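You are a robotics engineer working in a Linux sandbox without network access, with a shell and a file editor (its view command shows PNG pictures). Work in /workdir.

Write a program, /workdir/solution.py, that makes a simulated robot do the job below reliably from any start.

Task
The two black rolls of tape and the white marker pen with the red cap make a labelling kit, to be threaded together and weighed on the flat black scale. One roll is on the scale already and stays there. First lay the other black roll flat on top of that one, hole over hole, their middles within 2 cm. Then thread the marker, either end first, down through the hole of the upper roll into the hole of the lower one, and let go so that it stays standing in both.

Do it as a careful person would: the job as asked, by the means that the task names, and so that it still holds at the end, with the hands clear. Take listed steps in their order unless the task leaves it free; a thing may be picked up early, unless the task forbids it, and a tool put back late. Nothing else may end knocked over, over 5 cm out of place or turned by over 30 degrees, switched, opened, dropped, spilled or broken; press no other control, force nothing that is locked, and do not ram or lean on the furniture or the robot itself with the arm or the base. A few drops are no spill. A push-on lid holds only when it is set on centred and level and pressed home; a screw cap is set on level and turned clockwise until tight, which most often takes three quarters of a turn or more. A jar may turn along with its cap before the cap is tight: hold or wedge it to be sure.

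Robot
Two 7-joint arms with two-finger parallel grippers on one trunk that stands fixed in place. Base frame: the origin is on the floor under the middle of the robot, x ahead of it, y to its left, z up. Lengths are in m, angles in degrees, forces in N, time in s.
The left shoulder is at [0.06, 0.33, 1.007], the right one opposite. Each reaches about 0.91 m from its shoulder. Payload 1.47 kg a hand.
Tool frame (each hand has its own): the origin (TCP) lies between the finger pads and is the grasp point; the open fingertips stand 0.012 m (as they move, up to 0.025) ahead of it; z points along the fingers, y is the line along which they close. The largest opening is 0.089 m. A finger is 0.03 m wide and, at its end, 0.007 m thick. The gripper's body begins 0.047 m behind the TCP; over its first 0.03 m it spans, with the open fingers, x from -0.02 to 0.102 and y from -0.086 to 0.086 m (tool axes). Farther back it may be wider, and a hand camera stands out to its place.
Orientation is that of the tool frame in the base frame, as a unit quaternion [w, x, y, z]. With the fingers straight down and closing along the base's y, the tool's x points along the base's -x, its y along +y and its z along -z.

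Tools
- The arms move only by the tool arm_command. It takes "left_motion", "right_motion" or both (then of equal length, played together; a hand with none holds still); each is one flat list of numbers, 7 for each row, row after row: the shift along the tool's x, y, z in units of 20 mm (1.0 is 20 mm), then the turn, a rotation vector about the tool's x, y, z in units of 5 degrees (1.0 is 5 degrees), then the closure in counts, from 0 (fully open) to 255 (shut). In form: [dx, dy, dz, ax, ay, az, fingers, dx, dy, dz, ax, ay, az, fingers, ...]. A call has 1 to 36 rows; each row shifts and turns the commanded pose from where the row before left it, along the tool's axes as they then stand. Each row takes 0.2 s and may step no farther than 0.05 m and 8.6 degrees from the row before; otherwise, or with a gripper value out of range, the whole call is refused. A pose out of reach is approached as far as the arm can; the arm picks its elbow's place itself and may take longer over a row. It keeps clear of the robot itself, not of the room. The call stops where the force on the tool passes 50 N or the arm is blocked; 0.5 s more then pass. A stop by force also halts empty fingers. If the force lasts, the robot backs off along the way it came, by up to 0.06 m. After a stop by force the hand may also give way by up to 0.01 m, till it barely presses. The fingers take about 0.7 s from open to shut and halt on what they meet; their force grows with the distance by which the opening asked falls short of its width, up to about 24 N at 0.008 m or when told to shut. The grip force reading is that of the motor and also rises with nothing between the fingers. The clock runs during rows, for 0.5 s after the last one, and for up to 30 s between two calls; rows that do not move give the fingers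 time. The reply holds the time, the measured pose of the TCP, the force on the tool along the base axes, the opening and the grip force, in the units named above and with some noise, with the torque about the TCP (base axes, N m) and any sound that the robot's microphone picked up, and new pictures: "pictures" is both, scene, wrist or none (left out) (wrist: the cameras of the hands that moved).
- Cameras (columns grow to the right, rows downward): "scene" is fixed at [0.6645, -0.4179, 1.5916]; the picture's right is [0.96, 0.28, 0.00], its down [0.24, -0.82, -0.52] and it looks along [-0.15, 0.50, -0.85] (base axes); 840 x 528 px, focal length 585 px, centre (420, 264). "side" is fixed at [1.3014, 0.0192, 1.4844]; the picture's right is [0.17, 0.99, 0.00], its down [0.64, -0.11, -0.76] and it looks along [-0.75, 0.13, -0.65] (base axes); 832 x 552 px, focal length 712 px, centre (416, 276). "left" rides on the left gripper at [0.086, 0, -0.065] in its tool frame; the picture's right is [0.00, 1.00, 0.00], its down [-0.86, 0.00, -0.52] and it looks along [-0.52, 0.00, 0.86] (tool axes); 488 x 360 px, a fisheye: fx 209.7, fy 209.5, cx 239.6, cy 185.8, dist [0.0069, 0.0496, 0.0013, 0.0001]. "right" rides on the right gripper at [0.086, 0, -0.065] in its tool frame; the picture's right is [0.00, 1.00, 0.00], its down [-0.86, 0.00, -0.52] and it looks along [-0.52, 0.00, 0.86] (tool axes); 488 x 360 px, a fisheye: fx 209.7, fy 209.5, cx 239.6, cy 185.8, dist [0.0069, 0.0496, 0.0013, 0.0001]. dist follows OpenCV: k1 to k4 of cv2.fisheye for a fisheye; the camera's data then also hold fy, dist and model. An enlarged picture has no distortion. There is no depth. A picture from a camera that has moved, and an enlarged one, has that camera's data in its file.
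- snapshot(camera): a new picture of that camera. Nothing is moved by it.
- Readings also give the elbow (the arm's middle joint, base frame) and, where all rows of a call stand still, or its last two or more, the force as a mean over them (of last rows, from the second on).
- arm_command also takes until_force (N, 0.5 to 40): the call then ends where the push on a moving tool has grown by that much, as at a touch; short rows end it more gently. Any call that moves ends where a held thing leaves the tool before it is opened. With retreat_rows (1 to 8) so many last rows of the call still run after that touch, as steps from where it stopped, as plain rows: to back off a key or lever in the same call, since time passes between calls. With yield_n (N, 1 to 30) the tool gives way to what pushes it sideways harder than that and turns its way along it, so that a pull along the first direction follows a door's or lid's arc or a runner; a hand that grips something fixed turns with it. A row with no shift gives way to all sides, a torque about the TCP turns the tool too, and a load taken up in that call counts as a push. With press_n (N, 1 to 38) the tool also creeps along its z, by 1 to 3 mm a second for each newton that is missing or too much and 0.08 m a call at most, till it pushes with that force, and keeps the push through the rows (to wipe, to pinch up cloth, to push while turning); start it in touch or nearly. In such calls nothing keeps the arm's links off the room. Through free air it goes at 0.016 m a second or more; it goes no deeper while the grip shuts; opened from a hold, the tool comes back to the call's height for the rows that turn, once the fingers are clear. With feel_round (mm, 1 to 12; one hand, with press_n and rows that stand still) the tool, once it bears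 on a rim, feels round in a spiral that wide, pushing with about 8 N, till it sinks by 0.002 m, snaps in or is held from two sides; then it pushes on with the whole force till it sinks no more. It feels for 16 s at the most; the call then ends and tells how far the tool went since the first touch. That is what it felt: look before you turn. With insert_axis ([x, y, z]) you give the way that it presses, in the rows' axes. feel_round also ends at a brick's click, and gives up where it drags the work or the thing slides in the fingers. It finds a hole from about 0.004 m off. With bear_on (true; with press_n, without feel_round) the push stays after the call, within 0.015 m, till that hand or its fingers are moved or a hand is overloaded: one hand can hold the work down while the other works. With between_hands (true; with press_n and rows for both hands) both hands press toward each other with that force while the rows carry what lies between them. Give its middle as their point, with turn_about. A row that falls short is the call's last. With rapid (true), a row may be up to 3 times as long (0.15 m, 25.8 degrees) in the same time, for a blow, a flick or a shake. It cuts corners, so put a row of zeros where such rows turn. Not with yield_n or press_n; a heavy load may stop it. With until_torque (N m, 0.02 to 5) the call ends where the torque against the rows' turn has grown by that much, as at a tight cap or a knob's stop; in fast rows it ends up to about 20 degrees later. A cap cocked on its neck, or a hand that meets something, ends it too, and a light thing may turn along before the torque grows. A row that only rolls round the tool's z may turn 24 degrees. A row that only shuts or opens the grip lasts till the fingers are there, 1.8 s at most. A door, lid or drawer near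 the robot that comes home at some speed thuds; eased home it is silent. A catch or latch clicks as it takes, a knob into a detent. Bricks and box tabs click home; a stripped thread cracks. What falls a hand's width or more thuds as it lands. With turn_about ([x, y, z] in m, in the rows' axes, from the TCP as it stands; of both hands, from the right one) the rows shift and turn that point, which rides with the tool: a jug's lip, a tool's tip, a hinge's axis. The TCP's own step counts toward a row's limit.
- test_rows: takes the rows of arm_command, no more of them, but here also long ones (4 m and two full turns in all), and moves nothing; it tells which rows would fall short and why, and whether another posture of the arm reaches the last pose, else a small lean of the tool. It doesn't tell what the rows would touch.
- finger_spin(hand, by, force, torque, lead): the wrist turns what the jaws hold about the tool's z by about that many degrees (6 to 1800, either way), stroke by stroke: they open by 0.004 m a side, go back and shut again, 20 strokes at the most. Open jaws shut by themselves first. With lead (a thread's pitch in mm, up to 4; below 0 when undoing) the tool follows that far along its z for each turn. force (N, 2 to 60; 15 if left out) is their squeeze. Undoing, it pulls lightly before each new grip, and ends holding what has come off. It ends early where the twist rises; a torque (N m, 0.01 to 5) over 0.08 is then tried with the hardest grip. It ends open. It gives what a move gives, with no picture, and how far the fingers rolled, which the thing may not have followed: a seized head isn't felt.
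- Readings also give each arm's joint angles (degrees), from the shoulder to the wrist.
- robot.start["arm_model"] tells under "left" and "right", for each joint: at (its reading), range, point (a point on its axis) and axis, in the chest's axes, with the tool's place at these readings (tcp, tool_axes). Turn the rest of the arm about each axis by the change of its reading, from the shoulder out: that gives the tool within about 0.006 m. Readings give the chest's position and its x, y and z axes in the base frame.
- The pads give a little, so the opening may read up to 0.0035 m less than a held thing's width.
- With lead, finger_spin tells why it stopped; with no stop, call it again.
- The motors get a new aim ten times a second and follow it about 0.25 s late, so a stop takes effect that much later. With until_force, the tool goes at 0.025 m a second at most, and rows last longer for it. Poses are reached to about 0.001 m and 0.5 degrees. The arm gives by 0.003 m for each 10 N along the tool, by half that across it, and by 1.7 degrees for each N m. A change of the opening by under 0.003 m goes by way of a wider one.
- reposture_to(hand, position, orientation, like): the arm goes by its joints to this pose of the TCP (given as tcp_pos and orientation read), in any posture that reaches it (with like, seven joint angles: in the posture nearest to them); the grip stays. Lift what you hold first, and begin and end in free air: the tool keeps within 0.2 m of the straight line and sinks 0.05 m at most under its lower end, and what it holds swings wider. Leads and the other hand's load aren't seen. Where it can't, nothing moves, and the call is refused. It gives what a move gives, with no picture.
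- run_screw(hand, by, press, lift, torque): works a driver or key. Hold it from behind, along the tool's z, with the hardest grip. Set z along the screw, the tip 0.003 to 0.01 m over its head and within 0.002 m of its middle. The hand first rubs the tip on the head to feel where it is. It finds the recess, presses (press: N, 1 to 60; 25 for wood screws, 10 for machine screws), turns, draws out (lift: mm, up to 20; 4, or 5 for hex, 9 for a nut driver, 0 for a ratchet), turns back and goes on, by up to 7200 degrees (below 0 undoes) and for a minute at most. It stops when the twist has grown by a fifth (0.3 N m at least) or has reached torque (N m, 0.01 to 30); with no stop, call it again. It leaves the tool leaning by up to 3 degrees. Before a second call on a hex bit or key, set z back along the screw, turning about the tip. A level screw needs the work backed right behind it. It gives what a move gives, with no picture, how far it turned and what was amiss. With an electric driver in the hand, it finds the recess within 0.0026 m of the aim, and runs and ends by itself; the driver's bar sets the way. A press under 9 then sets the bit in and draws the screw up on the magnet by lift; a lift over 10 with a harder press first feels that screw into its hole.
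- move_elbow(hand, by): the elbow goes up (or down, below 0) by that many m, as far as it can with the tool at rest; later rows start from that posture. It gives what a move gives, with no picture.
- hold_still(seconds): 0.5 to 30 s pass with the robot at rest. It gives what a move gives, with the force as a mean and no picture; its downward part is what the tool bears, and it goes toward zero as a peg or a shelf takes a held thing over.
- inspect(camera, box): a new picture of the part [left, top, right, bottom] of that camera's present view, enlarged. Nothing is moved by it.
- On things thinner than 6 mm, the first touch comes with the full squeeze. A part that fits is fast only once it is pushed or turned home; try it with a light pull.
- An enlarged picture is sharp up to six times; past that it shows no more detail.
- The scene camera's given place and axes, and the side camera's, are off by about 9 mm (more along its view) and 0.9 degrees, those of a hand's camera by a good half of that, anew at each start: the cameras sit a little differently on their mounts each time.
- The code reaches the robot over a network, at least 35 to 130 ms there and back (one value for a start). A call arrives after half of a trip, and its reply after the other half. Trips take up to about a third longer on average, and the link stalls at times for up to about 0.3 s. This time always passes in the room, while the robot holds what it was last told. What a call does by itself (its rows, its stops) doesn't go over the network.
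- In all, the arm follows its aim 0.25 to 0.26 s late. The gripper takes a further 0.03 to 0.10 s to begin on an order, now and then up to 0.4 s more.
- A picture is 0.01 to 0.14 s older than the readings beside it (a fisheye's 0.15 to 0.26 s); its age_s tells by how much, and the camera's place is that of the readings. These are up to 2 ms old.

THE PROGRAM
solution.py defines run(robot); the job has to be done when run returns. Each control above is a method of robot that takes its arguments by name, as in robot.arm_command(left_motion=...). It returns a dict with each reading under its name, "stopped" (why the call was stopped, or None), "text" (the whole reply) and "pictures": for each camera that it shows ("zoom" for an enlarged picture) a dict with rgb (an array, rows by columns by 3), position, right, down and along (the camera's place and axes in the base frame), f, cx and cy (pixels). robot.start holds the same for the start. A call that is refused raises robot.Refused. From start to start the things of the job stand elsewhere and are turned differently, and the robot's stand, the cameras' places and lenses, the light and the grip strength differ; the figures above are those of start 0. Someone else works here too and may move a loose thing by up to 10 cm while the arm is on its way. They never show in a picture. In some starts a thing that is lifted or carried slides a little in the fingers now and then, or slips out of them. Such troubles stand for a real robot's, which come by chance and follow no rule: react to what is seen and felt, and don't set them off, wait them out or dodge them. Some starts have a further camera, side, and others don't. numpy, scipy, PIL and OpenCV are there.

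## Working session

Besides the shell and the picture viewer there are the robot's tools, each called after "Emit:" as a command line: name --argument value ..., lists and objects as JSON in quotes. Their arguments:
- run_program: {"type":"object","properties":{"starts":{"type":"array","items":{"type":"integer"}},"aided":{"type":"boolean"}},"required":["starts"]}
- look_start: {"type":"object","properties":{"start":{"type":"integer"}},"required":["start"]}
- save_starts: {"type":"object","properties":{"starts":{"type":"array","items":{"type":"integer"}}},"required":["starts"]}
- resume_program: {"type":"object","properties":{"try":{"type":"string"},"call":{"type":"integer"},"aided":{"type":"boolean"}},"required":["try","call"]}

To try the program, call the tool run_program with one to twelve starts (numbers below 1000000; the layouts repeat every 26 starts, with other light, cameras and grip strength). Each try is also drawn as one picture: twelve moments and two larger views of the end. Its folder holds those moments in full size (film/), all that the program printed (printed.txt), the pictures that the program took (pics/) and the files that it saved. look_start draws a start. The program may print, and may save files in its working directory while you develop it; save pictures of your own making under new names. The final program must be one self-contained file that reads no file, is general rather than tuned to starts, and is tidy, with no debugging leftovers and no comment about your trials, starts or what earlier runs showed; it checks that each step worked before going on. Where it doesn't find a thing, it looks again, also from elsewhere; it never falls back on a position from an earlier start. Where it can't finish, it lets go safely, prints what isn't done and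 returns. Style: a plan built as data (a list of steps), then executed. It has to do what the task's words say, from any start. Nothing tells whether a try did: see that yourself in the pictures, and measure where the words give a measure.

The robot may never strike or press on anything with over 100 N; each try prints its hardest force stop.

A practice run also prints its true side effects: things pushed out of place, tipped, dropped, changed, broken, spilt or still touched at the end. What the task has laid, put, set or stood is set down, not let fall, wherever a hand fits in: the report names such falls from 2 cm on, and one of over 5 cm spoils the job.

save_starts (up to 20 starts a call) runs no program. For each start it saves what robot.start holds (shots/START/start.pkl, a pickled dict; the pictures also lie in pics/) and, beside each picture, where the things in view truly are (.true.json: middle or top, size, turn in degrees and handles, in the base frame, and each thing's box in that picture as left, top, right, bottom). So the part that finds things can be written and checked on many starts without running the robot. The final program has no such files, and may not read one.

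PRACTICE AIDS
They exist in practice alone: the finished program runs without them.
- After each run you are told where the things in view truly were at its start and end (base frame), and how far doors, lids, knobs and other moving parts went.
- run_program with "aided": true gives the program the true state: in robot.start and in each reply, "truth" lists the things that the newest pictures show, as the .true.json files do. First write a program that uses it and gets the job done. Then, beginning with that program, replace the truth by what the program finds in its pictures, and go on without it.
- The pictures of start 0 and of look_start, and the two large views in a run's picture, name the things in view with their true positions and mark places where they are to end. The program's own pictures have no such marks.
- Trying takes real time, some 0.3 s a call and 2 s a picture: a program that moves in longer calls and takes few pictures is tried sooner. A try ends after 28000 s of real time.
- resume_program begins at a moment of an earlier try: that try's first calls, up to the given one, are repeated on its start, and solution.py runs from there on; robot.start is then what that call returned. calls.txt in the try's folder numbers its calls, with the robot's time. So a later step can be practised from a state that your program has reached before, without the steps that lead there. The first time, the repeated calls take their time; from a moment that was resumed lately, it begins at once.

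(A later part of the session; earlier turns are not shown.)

Emit:
run_program --starts '[64,65,66,67,68,69,70,71,72,73,74,75]'

```text
start 64: the program ran to its end; ended at 171 s after 102 calls; force stops 0; side effects: none; picture: runs/017_start64/film.png
truly, at the start (base frame, m): insulating tape middle [0.694, 0.106, 0.729], turned 144.0 degrees; insulating tape middle [0.668, -0.234, 0.747], turned -90.0 degrees; marker pen middle [0.529, 0.086, 0.729], turned 113.0 degrees; kitchen scale tare button middle [0.564, -0.289, 0.739], slid to -0.0 (shut 0.0, open 0.002); kitchen scale middle [0.65, -0.234, 0.729], turned -90.0 degrees
truly, at the end (base frame, m): insulating tape middle [0.668, -0.234, 0.766], turned 153.0 degrees; insulating tape middle [0.668, -0.234, 0.747], turned -90.0 degrees; marker pen middle [0.668, -0.233, 0.805], turned -57.0 degrees; kitchen scale tare button middle [0.564, -0.289, 0.739], slid to -0.0 (shut 0.0, open 0.002); paint brush middle [0.535, 0.78, 0.728], turned -86.0 degrees; kitchen scale middle [0.65, -0.234, 0.729], turned -90.0 degrees
truly, parts that move: kitchen scale tare button slides from 0 (shut) to 2 (open) mm: -0 at the start, -0 to -0 on the way, -0 at the end; right near clamp jaw slides from 0 (shut) to 60 (open) mm: 0.3 at the start, 0.3 to 0.3 on the way, 0.3 at the end; black stop button slides from 0 (shut) to 5 (open) mm: -0 at the start, -0 to -0 on the way, -0 at the end; green start button slides from 0 (shut) to 5 (open) mm: -0 at the start, -0 to -0 on the way, -0 at the end; red emergency stop slides from 0 (shut) to 8 (open) mm: 0 at the start, 0 to 0 on the way, 0 at the end; station selector turns from 0 (shut) to 120 (open) degrees: 60 at the start, 60 to 60 on the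 way, 60 at the end; speed dial turns from 0 (shut) to 120 (open) degrees: 60 at the start, 60 to 60 on the way, 60 at the end; left near clamp jaw slides from 0 (shut) to 60 (open) mm: 0.3 at the start, 0.3 to 0.3 on the way, 0.3 at the end
Step: find the two rolls and the marker
Step: measure the roll on the scale
Step: lay the loose roll on it, hole over hole
  Setback: the roll has been moved
Step: lay the loose roll on it, hole over hole
Step: thread the marker through both rolls
Step: move the hands clear
Done: the marker stands in both rolls on the scale.

start 65: the program ran to its end; ended at 219 s after 146 calls; force stops 0; side effects: none; picture: runs/017_start65/film.png
truly, at the start (base frame, m): insulating tape middle [0.572, 0.286, 0.729], turned -101.0 degrees; insulating tape middle [0.56, -0.1, 0.747], turned -90.0 degrees; marker pen middle [0.559, 0.11, 0.729], turned 166.0 degrees; kitchen scale tare button middle [0.456, -0.155, 0.739], slid to -0.0 (shut 0.0, open 0.002); kitchen scale middle [0.542, -0.1, 0.729], turned -90.0 degrees; black stop button middle [0.75, 0.28, 0.779], slid to -0.0 (shut 0.0, open 0.005)
truly, at the end (base frame, m): insulating tape middle [0.559, -0.1, 0.766], turned -84.0 degrees; insulating tape middle [0.56, -0.1, 0.747], turned -90.0 degrees; marker pen middle [0.562, -0.103, 0.805], turned -15.0 degrees; kitchen scale tare button middle [0.456, -0.155, 0.739], slid to -0.0 (shut 0.0, open 0.002); kitchen scale middle [0.542, -0.1, 0.729], turned -90.0 degrees; paint brush middle [0.485, 0.83, 0.728], turned -86.0 degrees
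truly, parts that move: kitchen scale tare button slides from 0 (shut) to 2 (open) mm: -0 at the start, -0 to -0 on the way, -0 at the end; black stop button slides from 0 (shut) to 5 (open) mm: -0 at the start, -0 to -0 on the way, -0 at the end; right near clamp jaw slides from 0 (shut) to 60 (open) mm: 0.3 at the start, 0.3 to 0.3 on the way, 0.3 at the end; green start button slides from 0 (shut) to 5 (open) mm: -0 at the start, -0 to -0 on the way, -0 at the end; station selector turns from 0 (shut) to 120 (open) degrees: 60 at the start, 60 to 60 on the way, 60 at the end; speed dial turns from 0 (shut) to 120 (open) degrees: 60 at the start, 60 to 60 on the way, 60 at the end; red emergency stop slides from 0 (shut) to 8 (open) mm: 0 at the start, 0 to 0 on the way, 0 at the end; direction switch turns from 0 (shut) to 90 (open) degrees: 90 at the start, 90 to 90 on the way, 90 at the end
Step: find the two rolls and the marker
Step: measure the roll on the scale
Step: lay the loose roll on it, hole over hole
Step: thread the marker through both rolls
  Setback: it slipped out of the fingers
Step: thread the marker through both rolls
Step: move the hands clear
Done: the marker stands in both rolls on the scale.

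start 66: the program ran to its end; ended at 194 s after 125 calls; force stops 0; side effects: none; picture: runs/017_start66/film.png
truly, at the start (base frame, m): insulating tape middle [0.52, 0.056, 0.729], turned 120.0 degrees; insulating tape middle [0.668, -0.238, 0.747], turned -90.0 degrees; marker pen middle [0.674, -0.003, 0.729], turned -1.0 degrees; kitchen scale tare button middle [0.564, -0.293, 0.739], slid to -0.0 (shut 0.0, open 0.002); kitchen scale middle [0.65, -0.238, 0.729], turned -90.0 degrees
truly, at the end (base frame, m): insulating tape middle [0.582, -0.212, 0.766], turned 135.0 degrees; insulating tape middle [0.581, -0.21, 0.747], turned -92.0 degrees; marker pen middle [0.583, -0.211, 0.805], turned -90.0 degrees; kitchen scale tare button middle [0.564, -0.293, 0.739], slid to -0.0 (shut 0.0, open 0.002); paint brush middle [0.535, 0.78, 0.728], turned -86.0 degrees; kitchen scale middle [0.65, -0.238, 0.729], turned -90.0 degrees
truly, parts that move: kitchen scale tare button slides from 0 (shut) to 2 (open) mm: -0 at the start, -0 to -0 on the way, -0 at the end; right near clamp jaw slides from 0 (shut) to 60 (open) mm: 0.3 at the start, 0.3 to 0.3 on the way, 0.3 at the end; black stop button slides from 0 (shut) to 5 (open) mm: -0 at the start, -0 to -0 on the way, -0 at the end; green start button slides from 0 (shut) to 5 (open) mm: -0 at the start, -0 to -0 on the way, -0 at the end; station selector turns from 0 (shut) to 120 (open) degrees: 60 at the start, 60 to 60 on the way, 60 at the end; speed dial turns from 0 (shut) to 120 (open) degrees: 60 at the start, 60 to 60 on the way, 60 at the end; red emergency stop slides from 0 (shut) to 8 (open) mm: 0 at the start, 0 to 0 on the way, 0 at the end; direction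 switch turns from 0 (shut) to 90 (open) degrees: 90 at the start, 90 to 90 on the way, 90 at the end
Step: find the two rolls and the marker
Step: measure the roll on the scale
  Setback: a roll is not where it was
Step: find the two rolls and the marker
Step: measure the roll on the scale
Step: lay the loose roll on it, hole over hole
Step: thread the marker through both rolls
Step: move the hands clear
Done: the marker stands in both rolls on the scale.

start 67: the program ran to its end; ended at 175 s after 101 calls; force stops 0; side effects: none; picture: runs/017_start67/film.png
truly, at the start (base frame, m): insulating tape middle [0.649, 0.258, 0.729], turned 21.0 degrees; insulating tape middle [0.591, -0.1, 0.747], turned -90.0 degrees; marker pen middle [0.564, 0.121, 0.729], turned -158.0 degrees; kitchen scale tare button middle [0.487, -0.155, 0.739], slid to -0.0 (shut 0.0, open 0.002); kitchen scale middle [0.573, -0.1, 0.729], turned -90.0 degrees; black stop button middle [0.8, 0.28, 0.779], slid to -0.0 (shut 0.0, open 0.005); number five board carrier middle [0.738, 0.1, 0.733], turned 0.0 degrees; green start button middle [0.8, 0.34, 0.779], slid to -0.0 (shut 0.0, open 0.005); station selector middle [0.8, 0.405, 0.784], turned to 60.0 degrees (shut 0.0, open 120.0)
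truly, at the end (base frame, m): insulating tape middle [0.591, -0.101, 0.766], turned 5.0 degrees; insulating tape middle [0.591, -0.1, 0.747], turned -90.0 degrees; marker pen middle [0.592, -0.102, 0.805], turned 5.0 degrees; kitchen scale tare button middle [0.487, -0.155, 0.739], slid to -0.0 (shut 0.0, open 0.002); kitchen scale middle [0.573, -0.1, 0.729], turned -90.0 degrees
truly, parts that move: kitchen scale tare button slides from 0 (shut) to 2 (open) mm: -0 at the start, -0 to -0 on the way, -0 at the end; black stop button slides from 0 (shut) to 5 (open) mm: -0 at the start, -0 to -0 on the way, -0 at the end; green start button slides from 0 (shut) to 5 (open) mm: -0 at the start, -0 to -0 on the way, -0 at the end; station selector turns from 0 (shut) to 120 (open) degrees: 60 at the start, 60 to 60 on the way, 60 at the end; speed dial turns from 0 (shut) to 120 (open) degrees: 60 at the start, 60 to 60 on the way, 60 at the end; red emergency stop slides from 0 (shut) to 8 (open) mm: 0 at the start, 0 to 0 on the way, 0 at the end; direction switch turns from 0 (shut) to 90 (open) degrees: 90 at the start, 90 to 90 on the way, 90 at the end; main switch turns from 0 (shut) to 90 (open) degrees: 90 at the start, 90 to 90 on the way, 90 at the end
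Step: find the two rolls and the marker
Step: measure the roll on the scale
Step: lay the loose roll on it, hole over hole
Step: thread the marker through both rolls
Step: move the hands clear
Done: the marker stands in both rolls on the scale.

start 68: the program ran to its end; ended at 147 s after 87 calls; force stops 0; side effects: none; picture: runs/017_start68/film.png
truly, at the start (base frame, m): insulating tape middle [0.599, 0.137, 0.729], turned -114.0 degrees; insulating tape middle [0.618, -0.27, 0.747], turned -90.0 degrees; marker pen middle [0.522, -0.102, 0.729], turned 177.0 degrees; kitchen scale tare button middle [0.514, -0.325, 0.739], slid to -0.0 (shut 0.0, open 0.002); kitchen scale middle [0.6, -0.27, 0.729], turned -90.0 degrees; black stop button middle [0.75, 0.28, 0.779], slid to -0.0 (shut 0.0, open 0.005)
truly, at the end (base frame, m): insulating tape middle [0.62, -0.269, 0.766], turned -149.0 degrees; insulating tape middle [0.618, -0.27, 0.747], turned -90.0 degrees; marker pen middle [0.619, -0.267, 0.805], turned -78.0 degrees; kitchen scale tare button middle [0.514, -0.325, 0.739], slid to -0.0 (shut 0.0, open 0.002); kitchen scale middle [0.6, -0.27, 0.729], turned -90.0 degrees; paint brush middle [0.485, 0.83, 0.728], turned -86.0 degrees
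truly, parts that move: kitchen scale tare button slides from 0 (shut) to 2 (open) mm: -0 at the start, -0 to -0 on the way, -0 at the end; black stop button slides from 0 (shut) to 5 (open) mm: -0 at the start, -0 to -0 on the way, -0 at the end; right near clamp jaw slides from 0 (shut) to 60 (open) mm: 0.3 at the start, 0.3 to 0.3 on the way, 0.3 at the end; green start button slides from 0 (shut) to 5 (open) mm: -0 at the start, -0 to -0 on the way, -0 at the end; red emergency stop slides from 0 (shut) to 8 (open) mm: 0 at the start, 0 to 0 on the way, 0 at the end; station selector turns from 0 (shut) to 120 (open) degrees: 60 at the start, 60 to 60 on the way, 60 at the end; speed dial turns from 0 (shut) to 120 (open) degrees: 60 at the start, 60 to 60 on the way, 60 at the end; left near clamp jaw slides from 0 (shut) to 60 (open) mm: 0.3 at the start, 0.3 to 0.3 on the way, 0.3 at the end
Step: find the two rolls and the marker
Step: measure the roll on the scale
Step: lay the loose roll on it, hole over hole
Step: thread the marker through both rolls
Step: move the hands clear
Done: the marker stands in both rolls on the scale.

start 69: the program ran to its end; ended at 212 s after 135 calls; force stops 0; side effects: none; picture: runs/017_start69/film.png
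truly, at the start (base frame, m): insulating tape middle [0.827, 0.076, 0.729], turned -54.0 degrees; insulating tape middle [0.668, -0.27, 0.747], turned -90.0 degrees; marker pen middle [0.582, -0.112, 0.729], turned 44.0 degrees; paint brush middle [0.535, 0.78, 0.728], turned -86.0 degrees; kitchen scale tare button middle [0.564, -0.325, 0.739], slid to -0.0 (shut 0.0, open 0.002); main switch middle [0.8, 0.565, 0.784], turned to 90.0 degrees (shut 0.0, open 90.0); right clamp valve middle [0.8, 0.695, 0.784], turned to 0.0 degrees (shut 0.0, open 90.0); direction switch middle [0.8, 0.495, 0.784], turned to 90.0 degrees (shut 0.0, open 90.0); kitchen scale middle [0.65, -0.27, 0.729], turned -90.0 degrees; speed dial middle [0.8, 0.425, 0.784], turned to 60.0 degrees (shut 0.0, open 120.0); left clamp valve middle [0.8, 0.795, 0.784], turned to 0.0 degrees (shut 0.0, open 90.0); circuit board without a buzzer middle [0.67, 0.89, 0.726], turned -10.0 degrees; station selector middle [0.8, 0.355, 0.784], turned to 60.0 degrees (shut 0.0, open 120.0); blue spot switch middle [0.895, 0.565, 0.784], turned to 90.0 degrees (shut 0.0, open 90.0)
truly, at the end (base frame, m): insulating tape middle [0.613, -0.244, 0.766], turned -61.0 degrees; insulating tape middle [0.613, -0.244, 0.747], turned -90.0 degrees; marker pen middle [0.616, -0.243, 0.805], turned -75.0 degrees; kitchen scale tare button middle [0.564, -0.325, 0.739], slid to -0.0 (shut 0.0, open 0.002); kitchen scale middle [0.65, -0.27, 0.729], turned -90.0 degrees; paint brush middle [0.535, 0.78, 0.728], turned -86.0 degrees
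truly, parts that move: kitchen scale tare button slides from 0 (shut) to 2 (open) mm: -0 at the start, -0 to -0 on the way, -0 at the end; main switch turns from 0 (shut) to 90 (open) degrees: 90 at the start, 90 to 90 on the way, 90 at the end; right clamp valve turns from 0 (shut) to 90 (open) degrees: 0 at the start, 0 to 0 on the way, 0 at the end; direction switch turns from 0 (shut) to 90 (open) degrees: 90 at the start, 90 to 90 on the way, 90 at the end; speed dial turns from 0 (shut) to 120 (open) degrees: 60 at the start, 60 to 60 on the way, 60 at the end; left clamp valve turns from 0 (shut) to 90 (open) degrees: 0 at the start, 0 to 0 on the way, 0 at the end; station selector turns from 0 (shut) to 120 (open) degrees: 60 at the start, 60 to 60 on the way, 60 at the end; blue spot switch turns from 0 (shut) to 90 (open) degrees: 90 at the start, 90 to 90 on the way, 90 at the end
Step: find the two rolls and the marker
Step: measure the roll on the scale
  Setback: a roll is not where it was
Step: find the two rolls and the marker
Step: measure the roll on the scale
Step: lay the loose roll on it, hole over hole
Step: thread the marker through both rolls
Step: move the hands clear
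Done: the marker stands in both rolls on the scale.

start 70: the program ran to its end; ended at 305 s after 193 calls; force stops 0; side effects: none; picture: runs/017_start70/film.png
truly, at the start (base frame, m): insulating tape middle [0.748, 0.368, 0.729], turned 25.0 degrees; insulating tape middle [0.718, -0.156, 0.747], turned -90.0 degrees; marker pen middle [0.74, 0.037, 0.729], turned 6.0 degrees; kitchen scale tare button middle [0.614, -0.211, 0.739], slid to -0.0 (shut 0.0, open 0.002); kitchen scale middle [0.7, -0.156, 0.729], turned -90.0 degrees; paint brush middle [0.585, 0.83, 0.728], turned -86.0 degrees
truly, at the end (base frame, m): insulating tape middle [0.719, -0.156, 0.766], turned -7.0 degrees; insulating tape middle [0.718, -0.156, 0.747], turned -90.0 degrees; marker pen middle [0.72, -0.155, 0.805], turned -84.0 degrees; kitchen scale tare button middle [0.614, -0.211, 0.739], slid to -0.0 (shut 0.0, open 0.002)
truly, parts that move: kitchen scale tare button slides from 0 (shut) to 2 (open) mm: -0 at the start, -0 to -0 on the way, -0 at the end; black stop button slides from 0 (shut) to 5 (open) mm: -0 at the start, -0 to -0 on the way, -0 at the end; green start button slides from 0 (shut) to 5 (open) mm: -0 at the start, -0 to -0 on the way, -0 at the end; station selector turns from 0 (shut) to 120 (open) degrees: 60 at the start, 60 to 60 on the way, 60 at the end; speed dial turns from 0 (shut) to 120 (open) degrees: 60 at the start, 60 to 60 on the way, 60 at the end; red emergency stop slides from 0 (shut) to 8 (open) mm: 0 at the start, 0 to 0 on the way, 0 at the end; direction switch turns from 0 (shut) to 90 (open) degrees: 90 at the start, 90 to 90 on the way, 90 at the end; main switch turns from 0 (shut)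 to 90 (open) degrees: 90 at the start, 90 to 90 on the way, 90 at the end
Step: find the two rolls and the marker
Step: measure the roll on the scale
Step: lay the loose roll on it, hole over hole
  Setback: it slipped out of the fingers
Step: lay the loose roll on it, hole over hole
  Setback: it slipped out of the fingers
Step: lay the loose roll on it, hole over hole
  Setback: it slipped out of the fingers
Step: lay the loose roll on it, hole over hole
Step: thread the marker through both rolls
  Setback: it slipped out of the fingers
Step: thread the marker through both rolls
  Setback: the pen has been moved
Step: thread the marker through both rolls
Step: move the hands clear
Done: the marker stands in both rolls on the scale.

start 71: the program ran to its end; ended at 144 s after 91 calls; force stops 0; side effects: none; picture: runs/017_start71/film.png
truly, at the start (base frame, m): insulating tape middle [0.777, -0.021, 0.729], turned 26.0 degrees; insulating tape middle [0.718, -0.253, 0.747], turned -90.0 degrees; marker pen middle [0.647, -0.118, 0.729], turned 18.0 degrees; kitchen scale tare button middle [0.614, -0.308, 0.739], slid to -0.0 (shut 0.0, open 0.002)
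truly, at the end (base frame, m): insulating tape middle [0.718, -0.254, 0.766], turned 26.0 degrees; insulating tape middle [0.718, -0.253, 0.747], turned -90.0 degrees; marker pen middle [0.717, -0.253, 0.805], turned 43.0 degrees; kitchen scale tare button middle [0.614, -0.308, 0.739], slid to -0.0 (shut 0.0, open 0.002)
truly, parts that move: kitchen scale tare button slides from 0 (shut) to 2 (open) mm: -0 at the start, -0 to -0 on the way, -0 at the end; black stop button slides from 0 (shut) to 5 (open) mm: -0 at the start, -0 to -0 on the way, -0 at the end; red emergency stop slides from 0 (shut) to 8 (open) mm: 0 at the start, 0 to 0 on the way, 0 at the end; green start button slides from 0 (shut) to 5 (open) mm: -0 at the start, -0 to -0 on the way, -0 at the end; station selector turns from 0 (shut) to 120 (open) degrees: 60 at the start, 60 to 60 on the way, 60 at the end
Step: find the two rolls and the marker
Step: measure the roll on the scale
Step: lay the loose roll on it, hole over hole
Step: thread the marker through both rolls
Step: move the hands clear
Done: the marker stands in both rolls on the scale.

start 72: the program ran to its end; ended at 217 s after 131 calls; force stops 0; side effects: none; picture: runs/017_start72/film.png
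truly, at the start (base frame, m): insulating tape middle [0.586, 0.223, 0.729], turned -78.0 degrees; insulating tape middle [0.618, -0.305, 0.747], turned -90.0 degrees; marker pen middle [0.499, 0.039, 0.729], turned 136.0 degrees; kitchen scale tare button middle [0.514, -0.36, 0.739], slid to -0.0 (shut 0.0, open 0.002); kitchen scale middle [0.6, -0.305, 0.729], turned -90.0 degrees; black stop button middle [0.75, 0.18, 0.779], slid to -0.0 (shut 0.0, open 0.005); green start button middle [0.75, 0.24, 0.779], slid to -0.0 (shut 0.0, open 0.005); station selector middle [0.75, 0.305, 0.784], turned to 60.0 degrees (shut 0.0, open 120.0); number five board carrier middle [0.765, -0.105, 0.733], turned 0.0 degrees; red emergency stop middle [0.845, 0.185, 0.799], slid to 0.0 (shut 0.0, open 0.008); speed dial middle [0.75, 0.375, 0.784], turned to 60.0 degrees (shut 0.0, open 120.0)
truly, at the end (base frame, m): insulating tape middle [0.618, -0.305, 0.766], turned -130.0 degrees; insulating tape middle [0.618, -0.305, 0.747], turned -90.0 degrees; marker pen middle [0.62, -0.305, 0.805], turned -102.0 degrees; kitchen scale tare button middle [0.514, -0.36, 0.739], slid to -0.0 (shut 0.0, open 0.002); paint brush middle [0.485, 0.73, 0.728], turned -86.0 degrees; kitchen scale middle [0.6, -0.305, 0.729], turned -90.0 degrees
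truly, parts that move: kitchen scale tare button slides from 0 (shut) to 2 (open) mm: -0 at the start, -0 to -0 on the way, -0 at the end; black stop button slides from 0 (shut) to 5 (open) mm: -0 at the start, -0 to -0 on the way, -0 at the end; green start button slides from 0 (shut) to 5 (open) mm: -0 at the start, -0 to -0 on the way, -0 at the end; station selector turns from 0 (shut) to 120 (open) degrees: 60 at the start, 60 to 60 on the way, 60 at the end; red emergency stop slides from 0 (shut) to 8 (open) mm: 0 at the start, 0 to 0 on the way, 0 at the end; speed dial turns from 0 (shut) to 120 (open) degrees: 60 at the start, 60 to 60 on the way, 60 at the end; right near clamp jaw slides from 0 (shut) to 60 (open) mm: 0.3 at the start, 0.3 to 0.3 on the way, 0.3 at the end; direction switch turns from 0 (shut) to 90 (open) degrees: 90 at the start, 90 to 90 on the way, 90 at the end
Step: find the two rolls and the marker
Step: measure the roll on the scale
Step: lay the loose roll on it, hole over hole
Step: thread the marker through both rolls
  Setback: it slipped out of the fingers
Step: thread the marker through both rolls
  Setback: it slipped out of the fingers
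Step: thread the marker through both rolls
Step: move the hands clear
Done: the marker stands in both rolls on the scale.

start 73: the program ran to its end; ended at 199 s after 126 calls; force stops 0; side effects: none; picture: runs/017_start73/film.png
truly, at the start (base frame, m): insulating tape middle [0.571, 0.132, 0.729], turned 132.0 degrees; insulating tape middle [0.668, -0.218, 0.747], turned -90.0 degrees; marker pen middle [0.667, 0.055, 0.729], turned -87.0 degrees; kitchen scale tare button middle [0.564, -0.273, 0.739], slid to -0.0 (shut 0.0, open 0.002); kitchen scale middle [0.65, -0.218, 0.729], turned -90.0 degrees; black stop button middle [0.8, 0.23, 0.779], slid to -0.0 (shut 0.0, open 0.005); green start button middle [0.8, 0.29, 0.779], slid to -0.0 (shut 0.0, open 0.005); station selector middle [0.8, 0.355, 0.784], turned to 60.0 degrees (shut 0.0, open 120.0)
truly, at the end (base frame, m): insulating tape middle [0.578, -0.188, 0.766], turned 110.0 degrees; insulating tape middle [0.578, -0.188, 0.747], turned -89.0 degrees; marker pen middle [0.581, -0.186, 0.805], turned -29.0 degrees; kitchen scale tare button middle [0.564, -0.273, 0.739], slid to -0.0 (shut 0.0, open 0.002); paint brush middle [0.535, 0.78, 0.728], turned -86.0 degrees; kitchen scale middle [0.65, -0.218, 0.729], turned -90.0 degrees
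truly, parts that move: kitchen scale tare button slides from 0 (shut) to 2 (open) mm: -0 at the start, -0 to -0 on the way, -0 at the end; black stop button slides from 0 (shut) to 5 (open) mm: -0 at the start, -0 to -0 on the way, -0 at the end; green start button slides from 0 (shut) to 5 (open) mm: -0 at the start, -0 to -0 on the way, -0 at the end; station selector turns from 0 (shut) to 120 (open) degrees: 60 at the start, 60 to 60 on the way, 60 at the end; red emergency stop slides from 0 (shut) to 8 (open) mm: 0 at the start, 0 to 0 on the way, 0 at the end; speed dial turns from 0 (shut) to 120 (open) degrees: 60 at the start, 60 to 60 on the way, 60 at the end; direction switch turns from 0 (shut) to 90 (open) degrees: 90 at the start, 90 to 90 on the way, 90 at the end
Step: find the two rolls and the marker
Step: measure the roll on the scale
  Setback: a roll is not where it was
Step: find the two rolls and the marker
Step: measure the roll on the scale
Step: lay the loose roll on it, hole over hole
Step: thread the marker through both rolls
Step: move the hands clear
Done: the marker stands in both rolls on the scale.

start 74: the program ran to its end; ended at 150 s after 87 calls; force stops 0; side effects: none; picture: runs/017_start74/film.png
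truly, at the start (base frame, m): insulating tape middle [0.66, 0.163, 0.729], turned 149.0 degrees; insulating tape middle [0.666, -0.2, 0.747], turned -90.0 degrees; marker pen middle [0.55, -0.049, 0.729], turned 12.0 degrees; kitchen scale tare button middle [0.562, -0.255, 0.739], slid to -0.0 (shut 0.0, open 0.002); kitchen scale middle [0.648, -0.2, 0.729], turned -90.0 degrees; black stop button middle [0.75, 0.18, 0.779], slid to -0.0 (shut 0.0, open 0.005); green start button middle [0.75, 0.24, 0.779], slid to -0.0 (shut 0.0, open 0.005); right switch lead middle [0.924, -0.383, 0.853]; station selector middle [0.75, 0.305, 0.784], turned to 60.0 degrees (shut 0.0, open 120.0); right cylinder cable middle [0.932, -0.341, 0.851]
truly, at the end (base frame, m): insulating tape middle [0.666, -0.2, 0.766], turned 131.0 degrees; insulating tape middle [0.666, -0.2, 0.747], turned -90.0 degrees; marker pen middle [0.666, -0.197, 0.805], turned 47.0 degrees; kitchen scale tare button middle [0.562, -0.255, 0.739], slid to -0.0 (shut 0.0, open 0.002); paint brush middle [0.485, 0.73, 0.728], turned -86.0 degrees; kitchen scale middle [0.648, -0.2, 0.729], turned -90.0 degrees
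truly, parts that move: kitchen scale tare button slides from 0 (shut) to 2 (open) mm: -0 at the start, -0 to -0 on the way, -0 at the end; black stop button slides from 0 (shut) to 5 (open) mm: -0 at the start, -0 to -0 on the way, -0 at the end; green start button slides from 0 (shut) to 5 (open) mm: -0 at the start, -0 to -0 on the way, -0 at the end; station selector turns from 0 (shut) to 120 (open) degrees: 60 at the start, 60 to 60 on the way, 60 at the end; right near clamp jaw slides from 0 (shut) to 60 (open) mm: 0.3 at the start, 0.3 to 0.3 on the way, 0.3 at the end; red emergency stop slides from 0 (shut) to 8 (open) mm: 0 at the start, 0 to 0 on the way, 0 at the end; speed dial turns from 0 (shut) to 120 (open) degrees: 60 at the start, 60 to 60 on the way, 60 at the end; direction switch turns from 0 (shut) to 90 (open) degrees: 90 at the start, 90 to 90 on the way, 90 at the end
Step: find the two rolls and the marker
Step: measure the roll on the scale
Step: lay the loose roll on it, hole over hole
Step: thread the marker through both rolls
Step: move the hands clear
Done: the marker stands in both rolls on the scale.

start 75: the program ran to its end; ended at 210 s after 123 calls; force stops 0; side effects: none; picture: runs/017_start75/film.png
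truly, at the start (base frame, m): insulating tape middle [0.589, 0.207, 0.729], turned -53.0 degrees; insulating tape middle [0.668, -0.215, 0.747], turned -90.0 degrees; marker pen middle [0.56, 0.072, 0.729], turned 140.0 degrees; kitchen scale tare button middle [0.564, -0.27, 0.739], slid to -0.0 (shut 0.0, open 0.002); kitchen scale middle [0.65, -0.215, 0.729], turned -90.0 degrees
truly, at the end (base frame, m): insulating tape middle [0.668, -0.215, 0.766], turned -44.0 degrees; insulating tape middle [0.668, -0.215, 0.747], turned -90.0 degrees; marker pen middle [0.668, -0.216, 0.805], turned -65.0 degrees; kitchen scale tare button middle [0.564, -0.27, 0.739], slid to -0.0 (shut 0.0, open 0.002); paint brush middle [0.535, 0.78, 0.728], turned -86.0 degrees; kitchen scale middle [0.65, -0.215, 0.729], turned -90.0 degrees
truly, parts that move: kitchen scale tare button slides from 0 (shut) to 2 (open) mm: -0 at the start, -0 to -0 on the way, -0 at the end; black stop button slides from 0 (shut) to 5 (open) mm: -0 at the start, -0 to -0 on the way, -0 at the end; green start button slides from 0 (shut) to 5 (open) mm: -0 at the start, -0 to -0 on the way, -0 at the end; red emergency stop slides from 0 (shut) to 8 (open) mm: 0 at the start, 0 to 0 on the way, 0 at the end; station selector turns from 0 (shut) to 120 (open) degrees: 60 at the start, 60 to 60 on the way, 60 at the end; speed dial turns from 0 (shut) to 120 (open) degrees: 60 at the start, 60 to 60 on the way, 60 at the end; direction switch turns from 0 (shut) to 90 (open) degrees: 90 at the start, 90 to 90 on the way, 90 at the end; main switch turns from 0 (shut) to 90 (open) degrees: 90 at the start, 90 to 90 on the way, 90 at the end
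Step: find the two rolls and the marker
Step: measure the roll on the scale
Step: lay the loose roll on it, hole over hole
Step: thread the marker through both rolls
  Setback: the pen has been moved
Step: thread the marker through both rolls
  Setback: it slipped out of the fingers
Step: thread the marker through both rolls
Step: move the hands clear
Done: the marker stands in both rolls on the scale.
```

View /workdir/runs/017_start70/film.png

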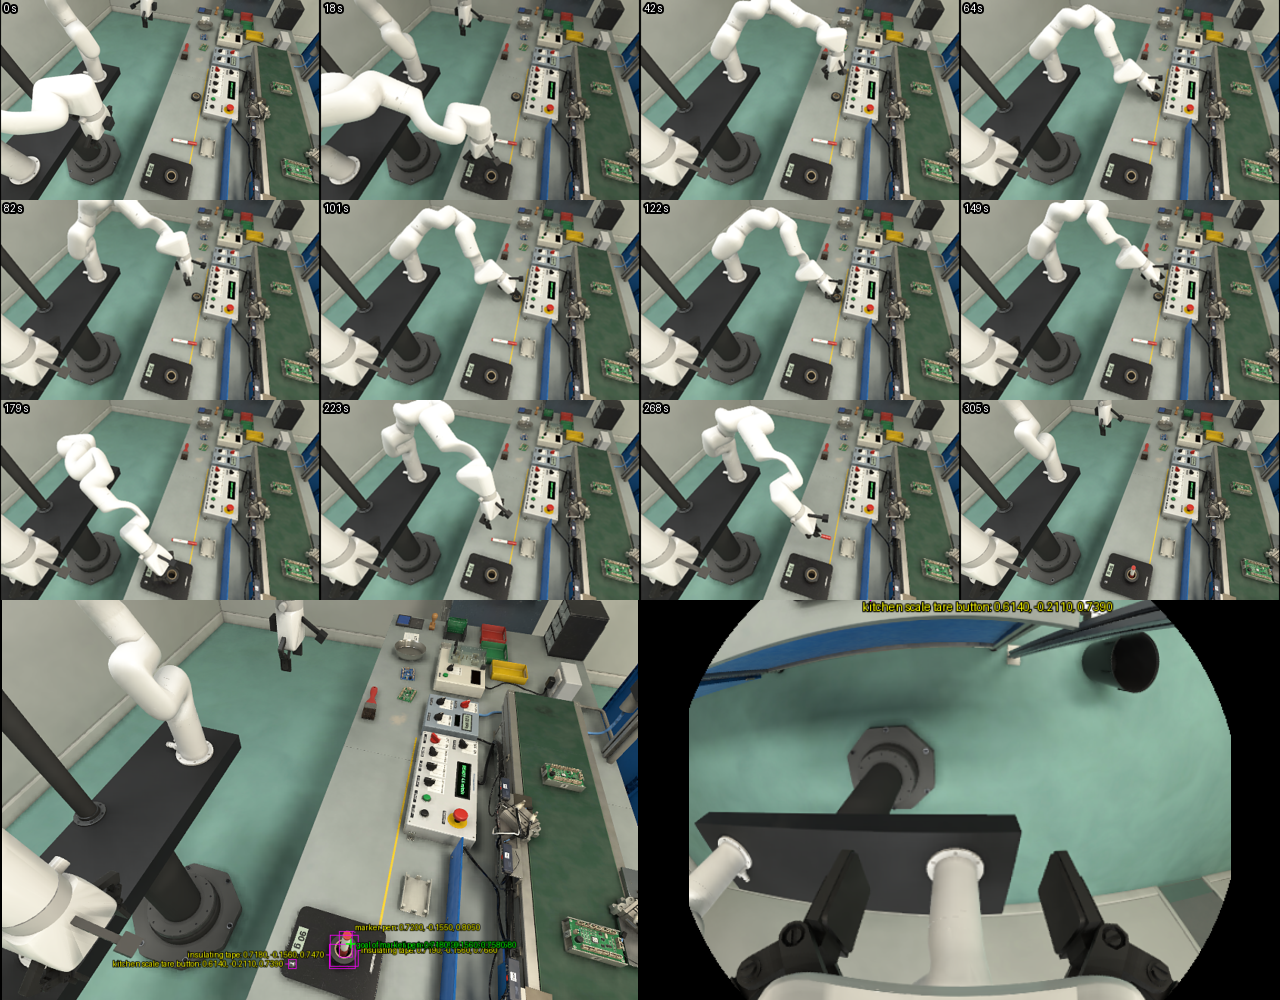

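View /workdir/runs/017_start73/film.png

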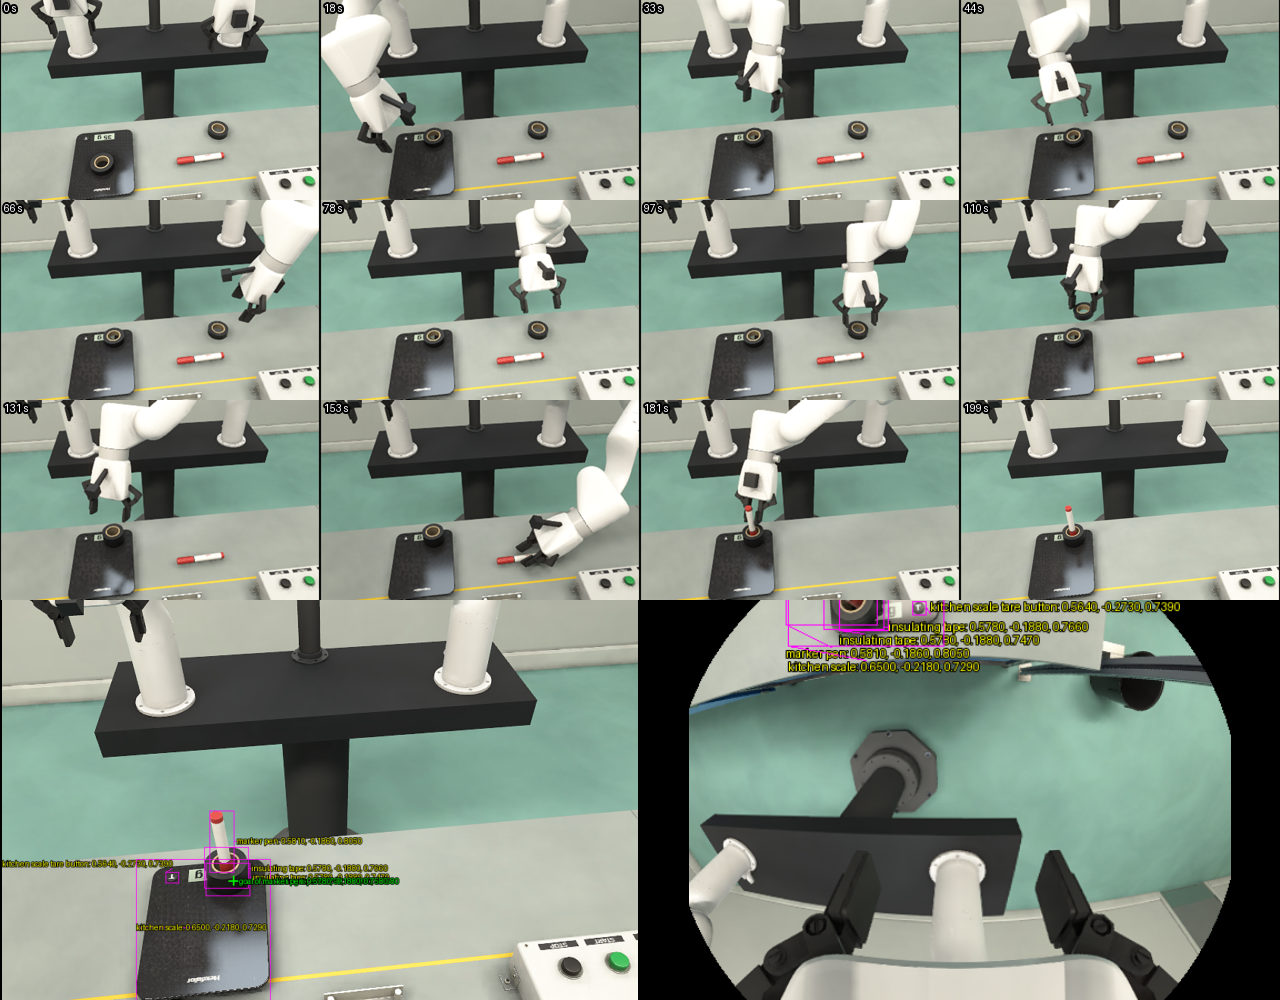

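```bash
cd /workdir && head -22 runs/017_start73/calls.txt | cut -c1-170; ls runs/017_start73 runs/017_start73/pics | head -30
```

```text
1 4.8 s reposture_to
2 8.6 s reposture_to
3 9.8 s hold_still
4 9.8 s inspect
5 12.4 s reposture_to
6 13.5 s hold_still
7 13.6 s inspect
8 18.0 s reposture_to
9 19.1 s hold_still
10 19.1 s inspect
11 20.1 s arm_command
12 21.1 s arm_command
13 23.0 s reposture_to
14 25.3 s reposture_to
15 25.4 s snapshot
16 25.4 s snapshot
17 28.6 s reposture_to
18 29.7 s hold_still
19 29.8 s inspect
20 32.6 s reposture_to
21 33.7 s hold_still
22 33.8 s inspect
runs/017_start73:
calls.txt
film
film.png
pics
printed.txt
solution.py

runs/017_start73/pics:
000_left.json
000_left.png
000_right.json
000_right.png
000_scene.json
000_scene.png
000_side.json
000_side.png
005_zoom.json
005_zoom.png
008_zoom.json
008_zoom.png
012_zoom.json
012_zoom.png
018_scene.json
018_scene.png
019_side.json
019_side.png
022_zoom.json
022_zoom.png
026_zoom.json
```

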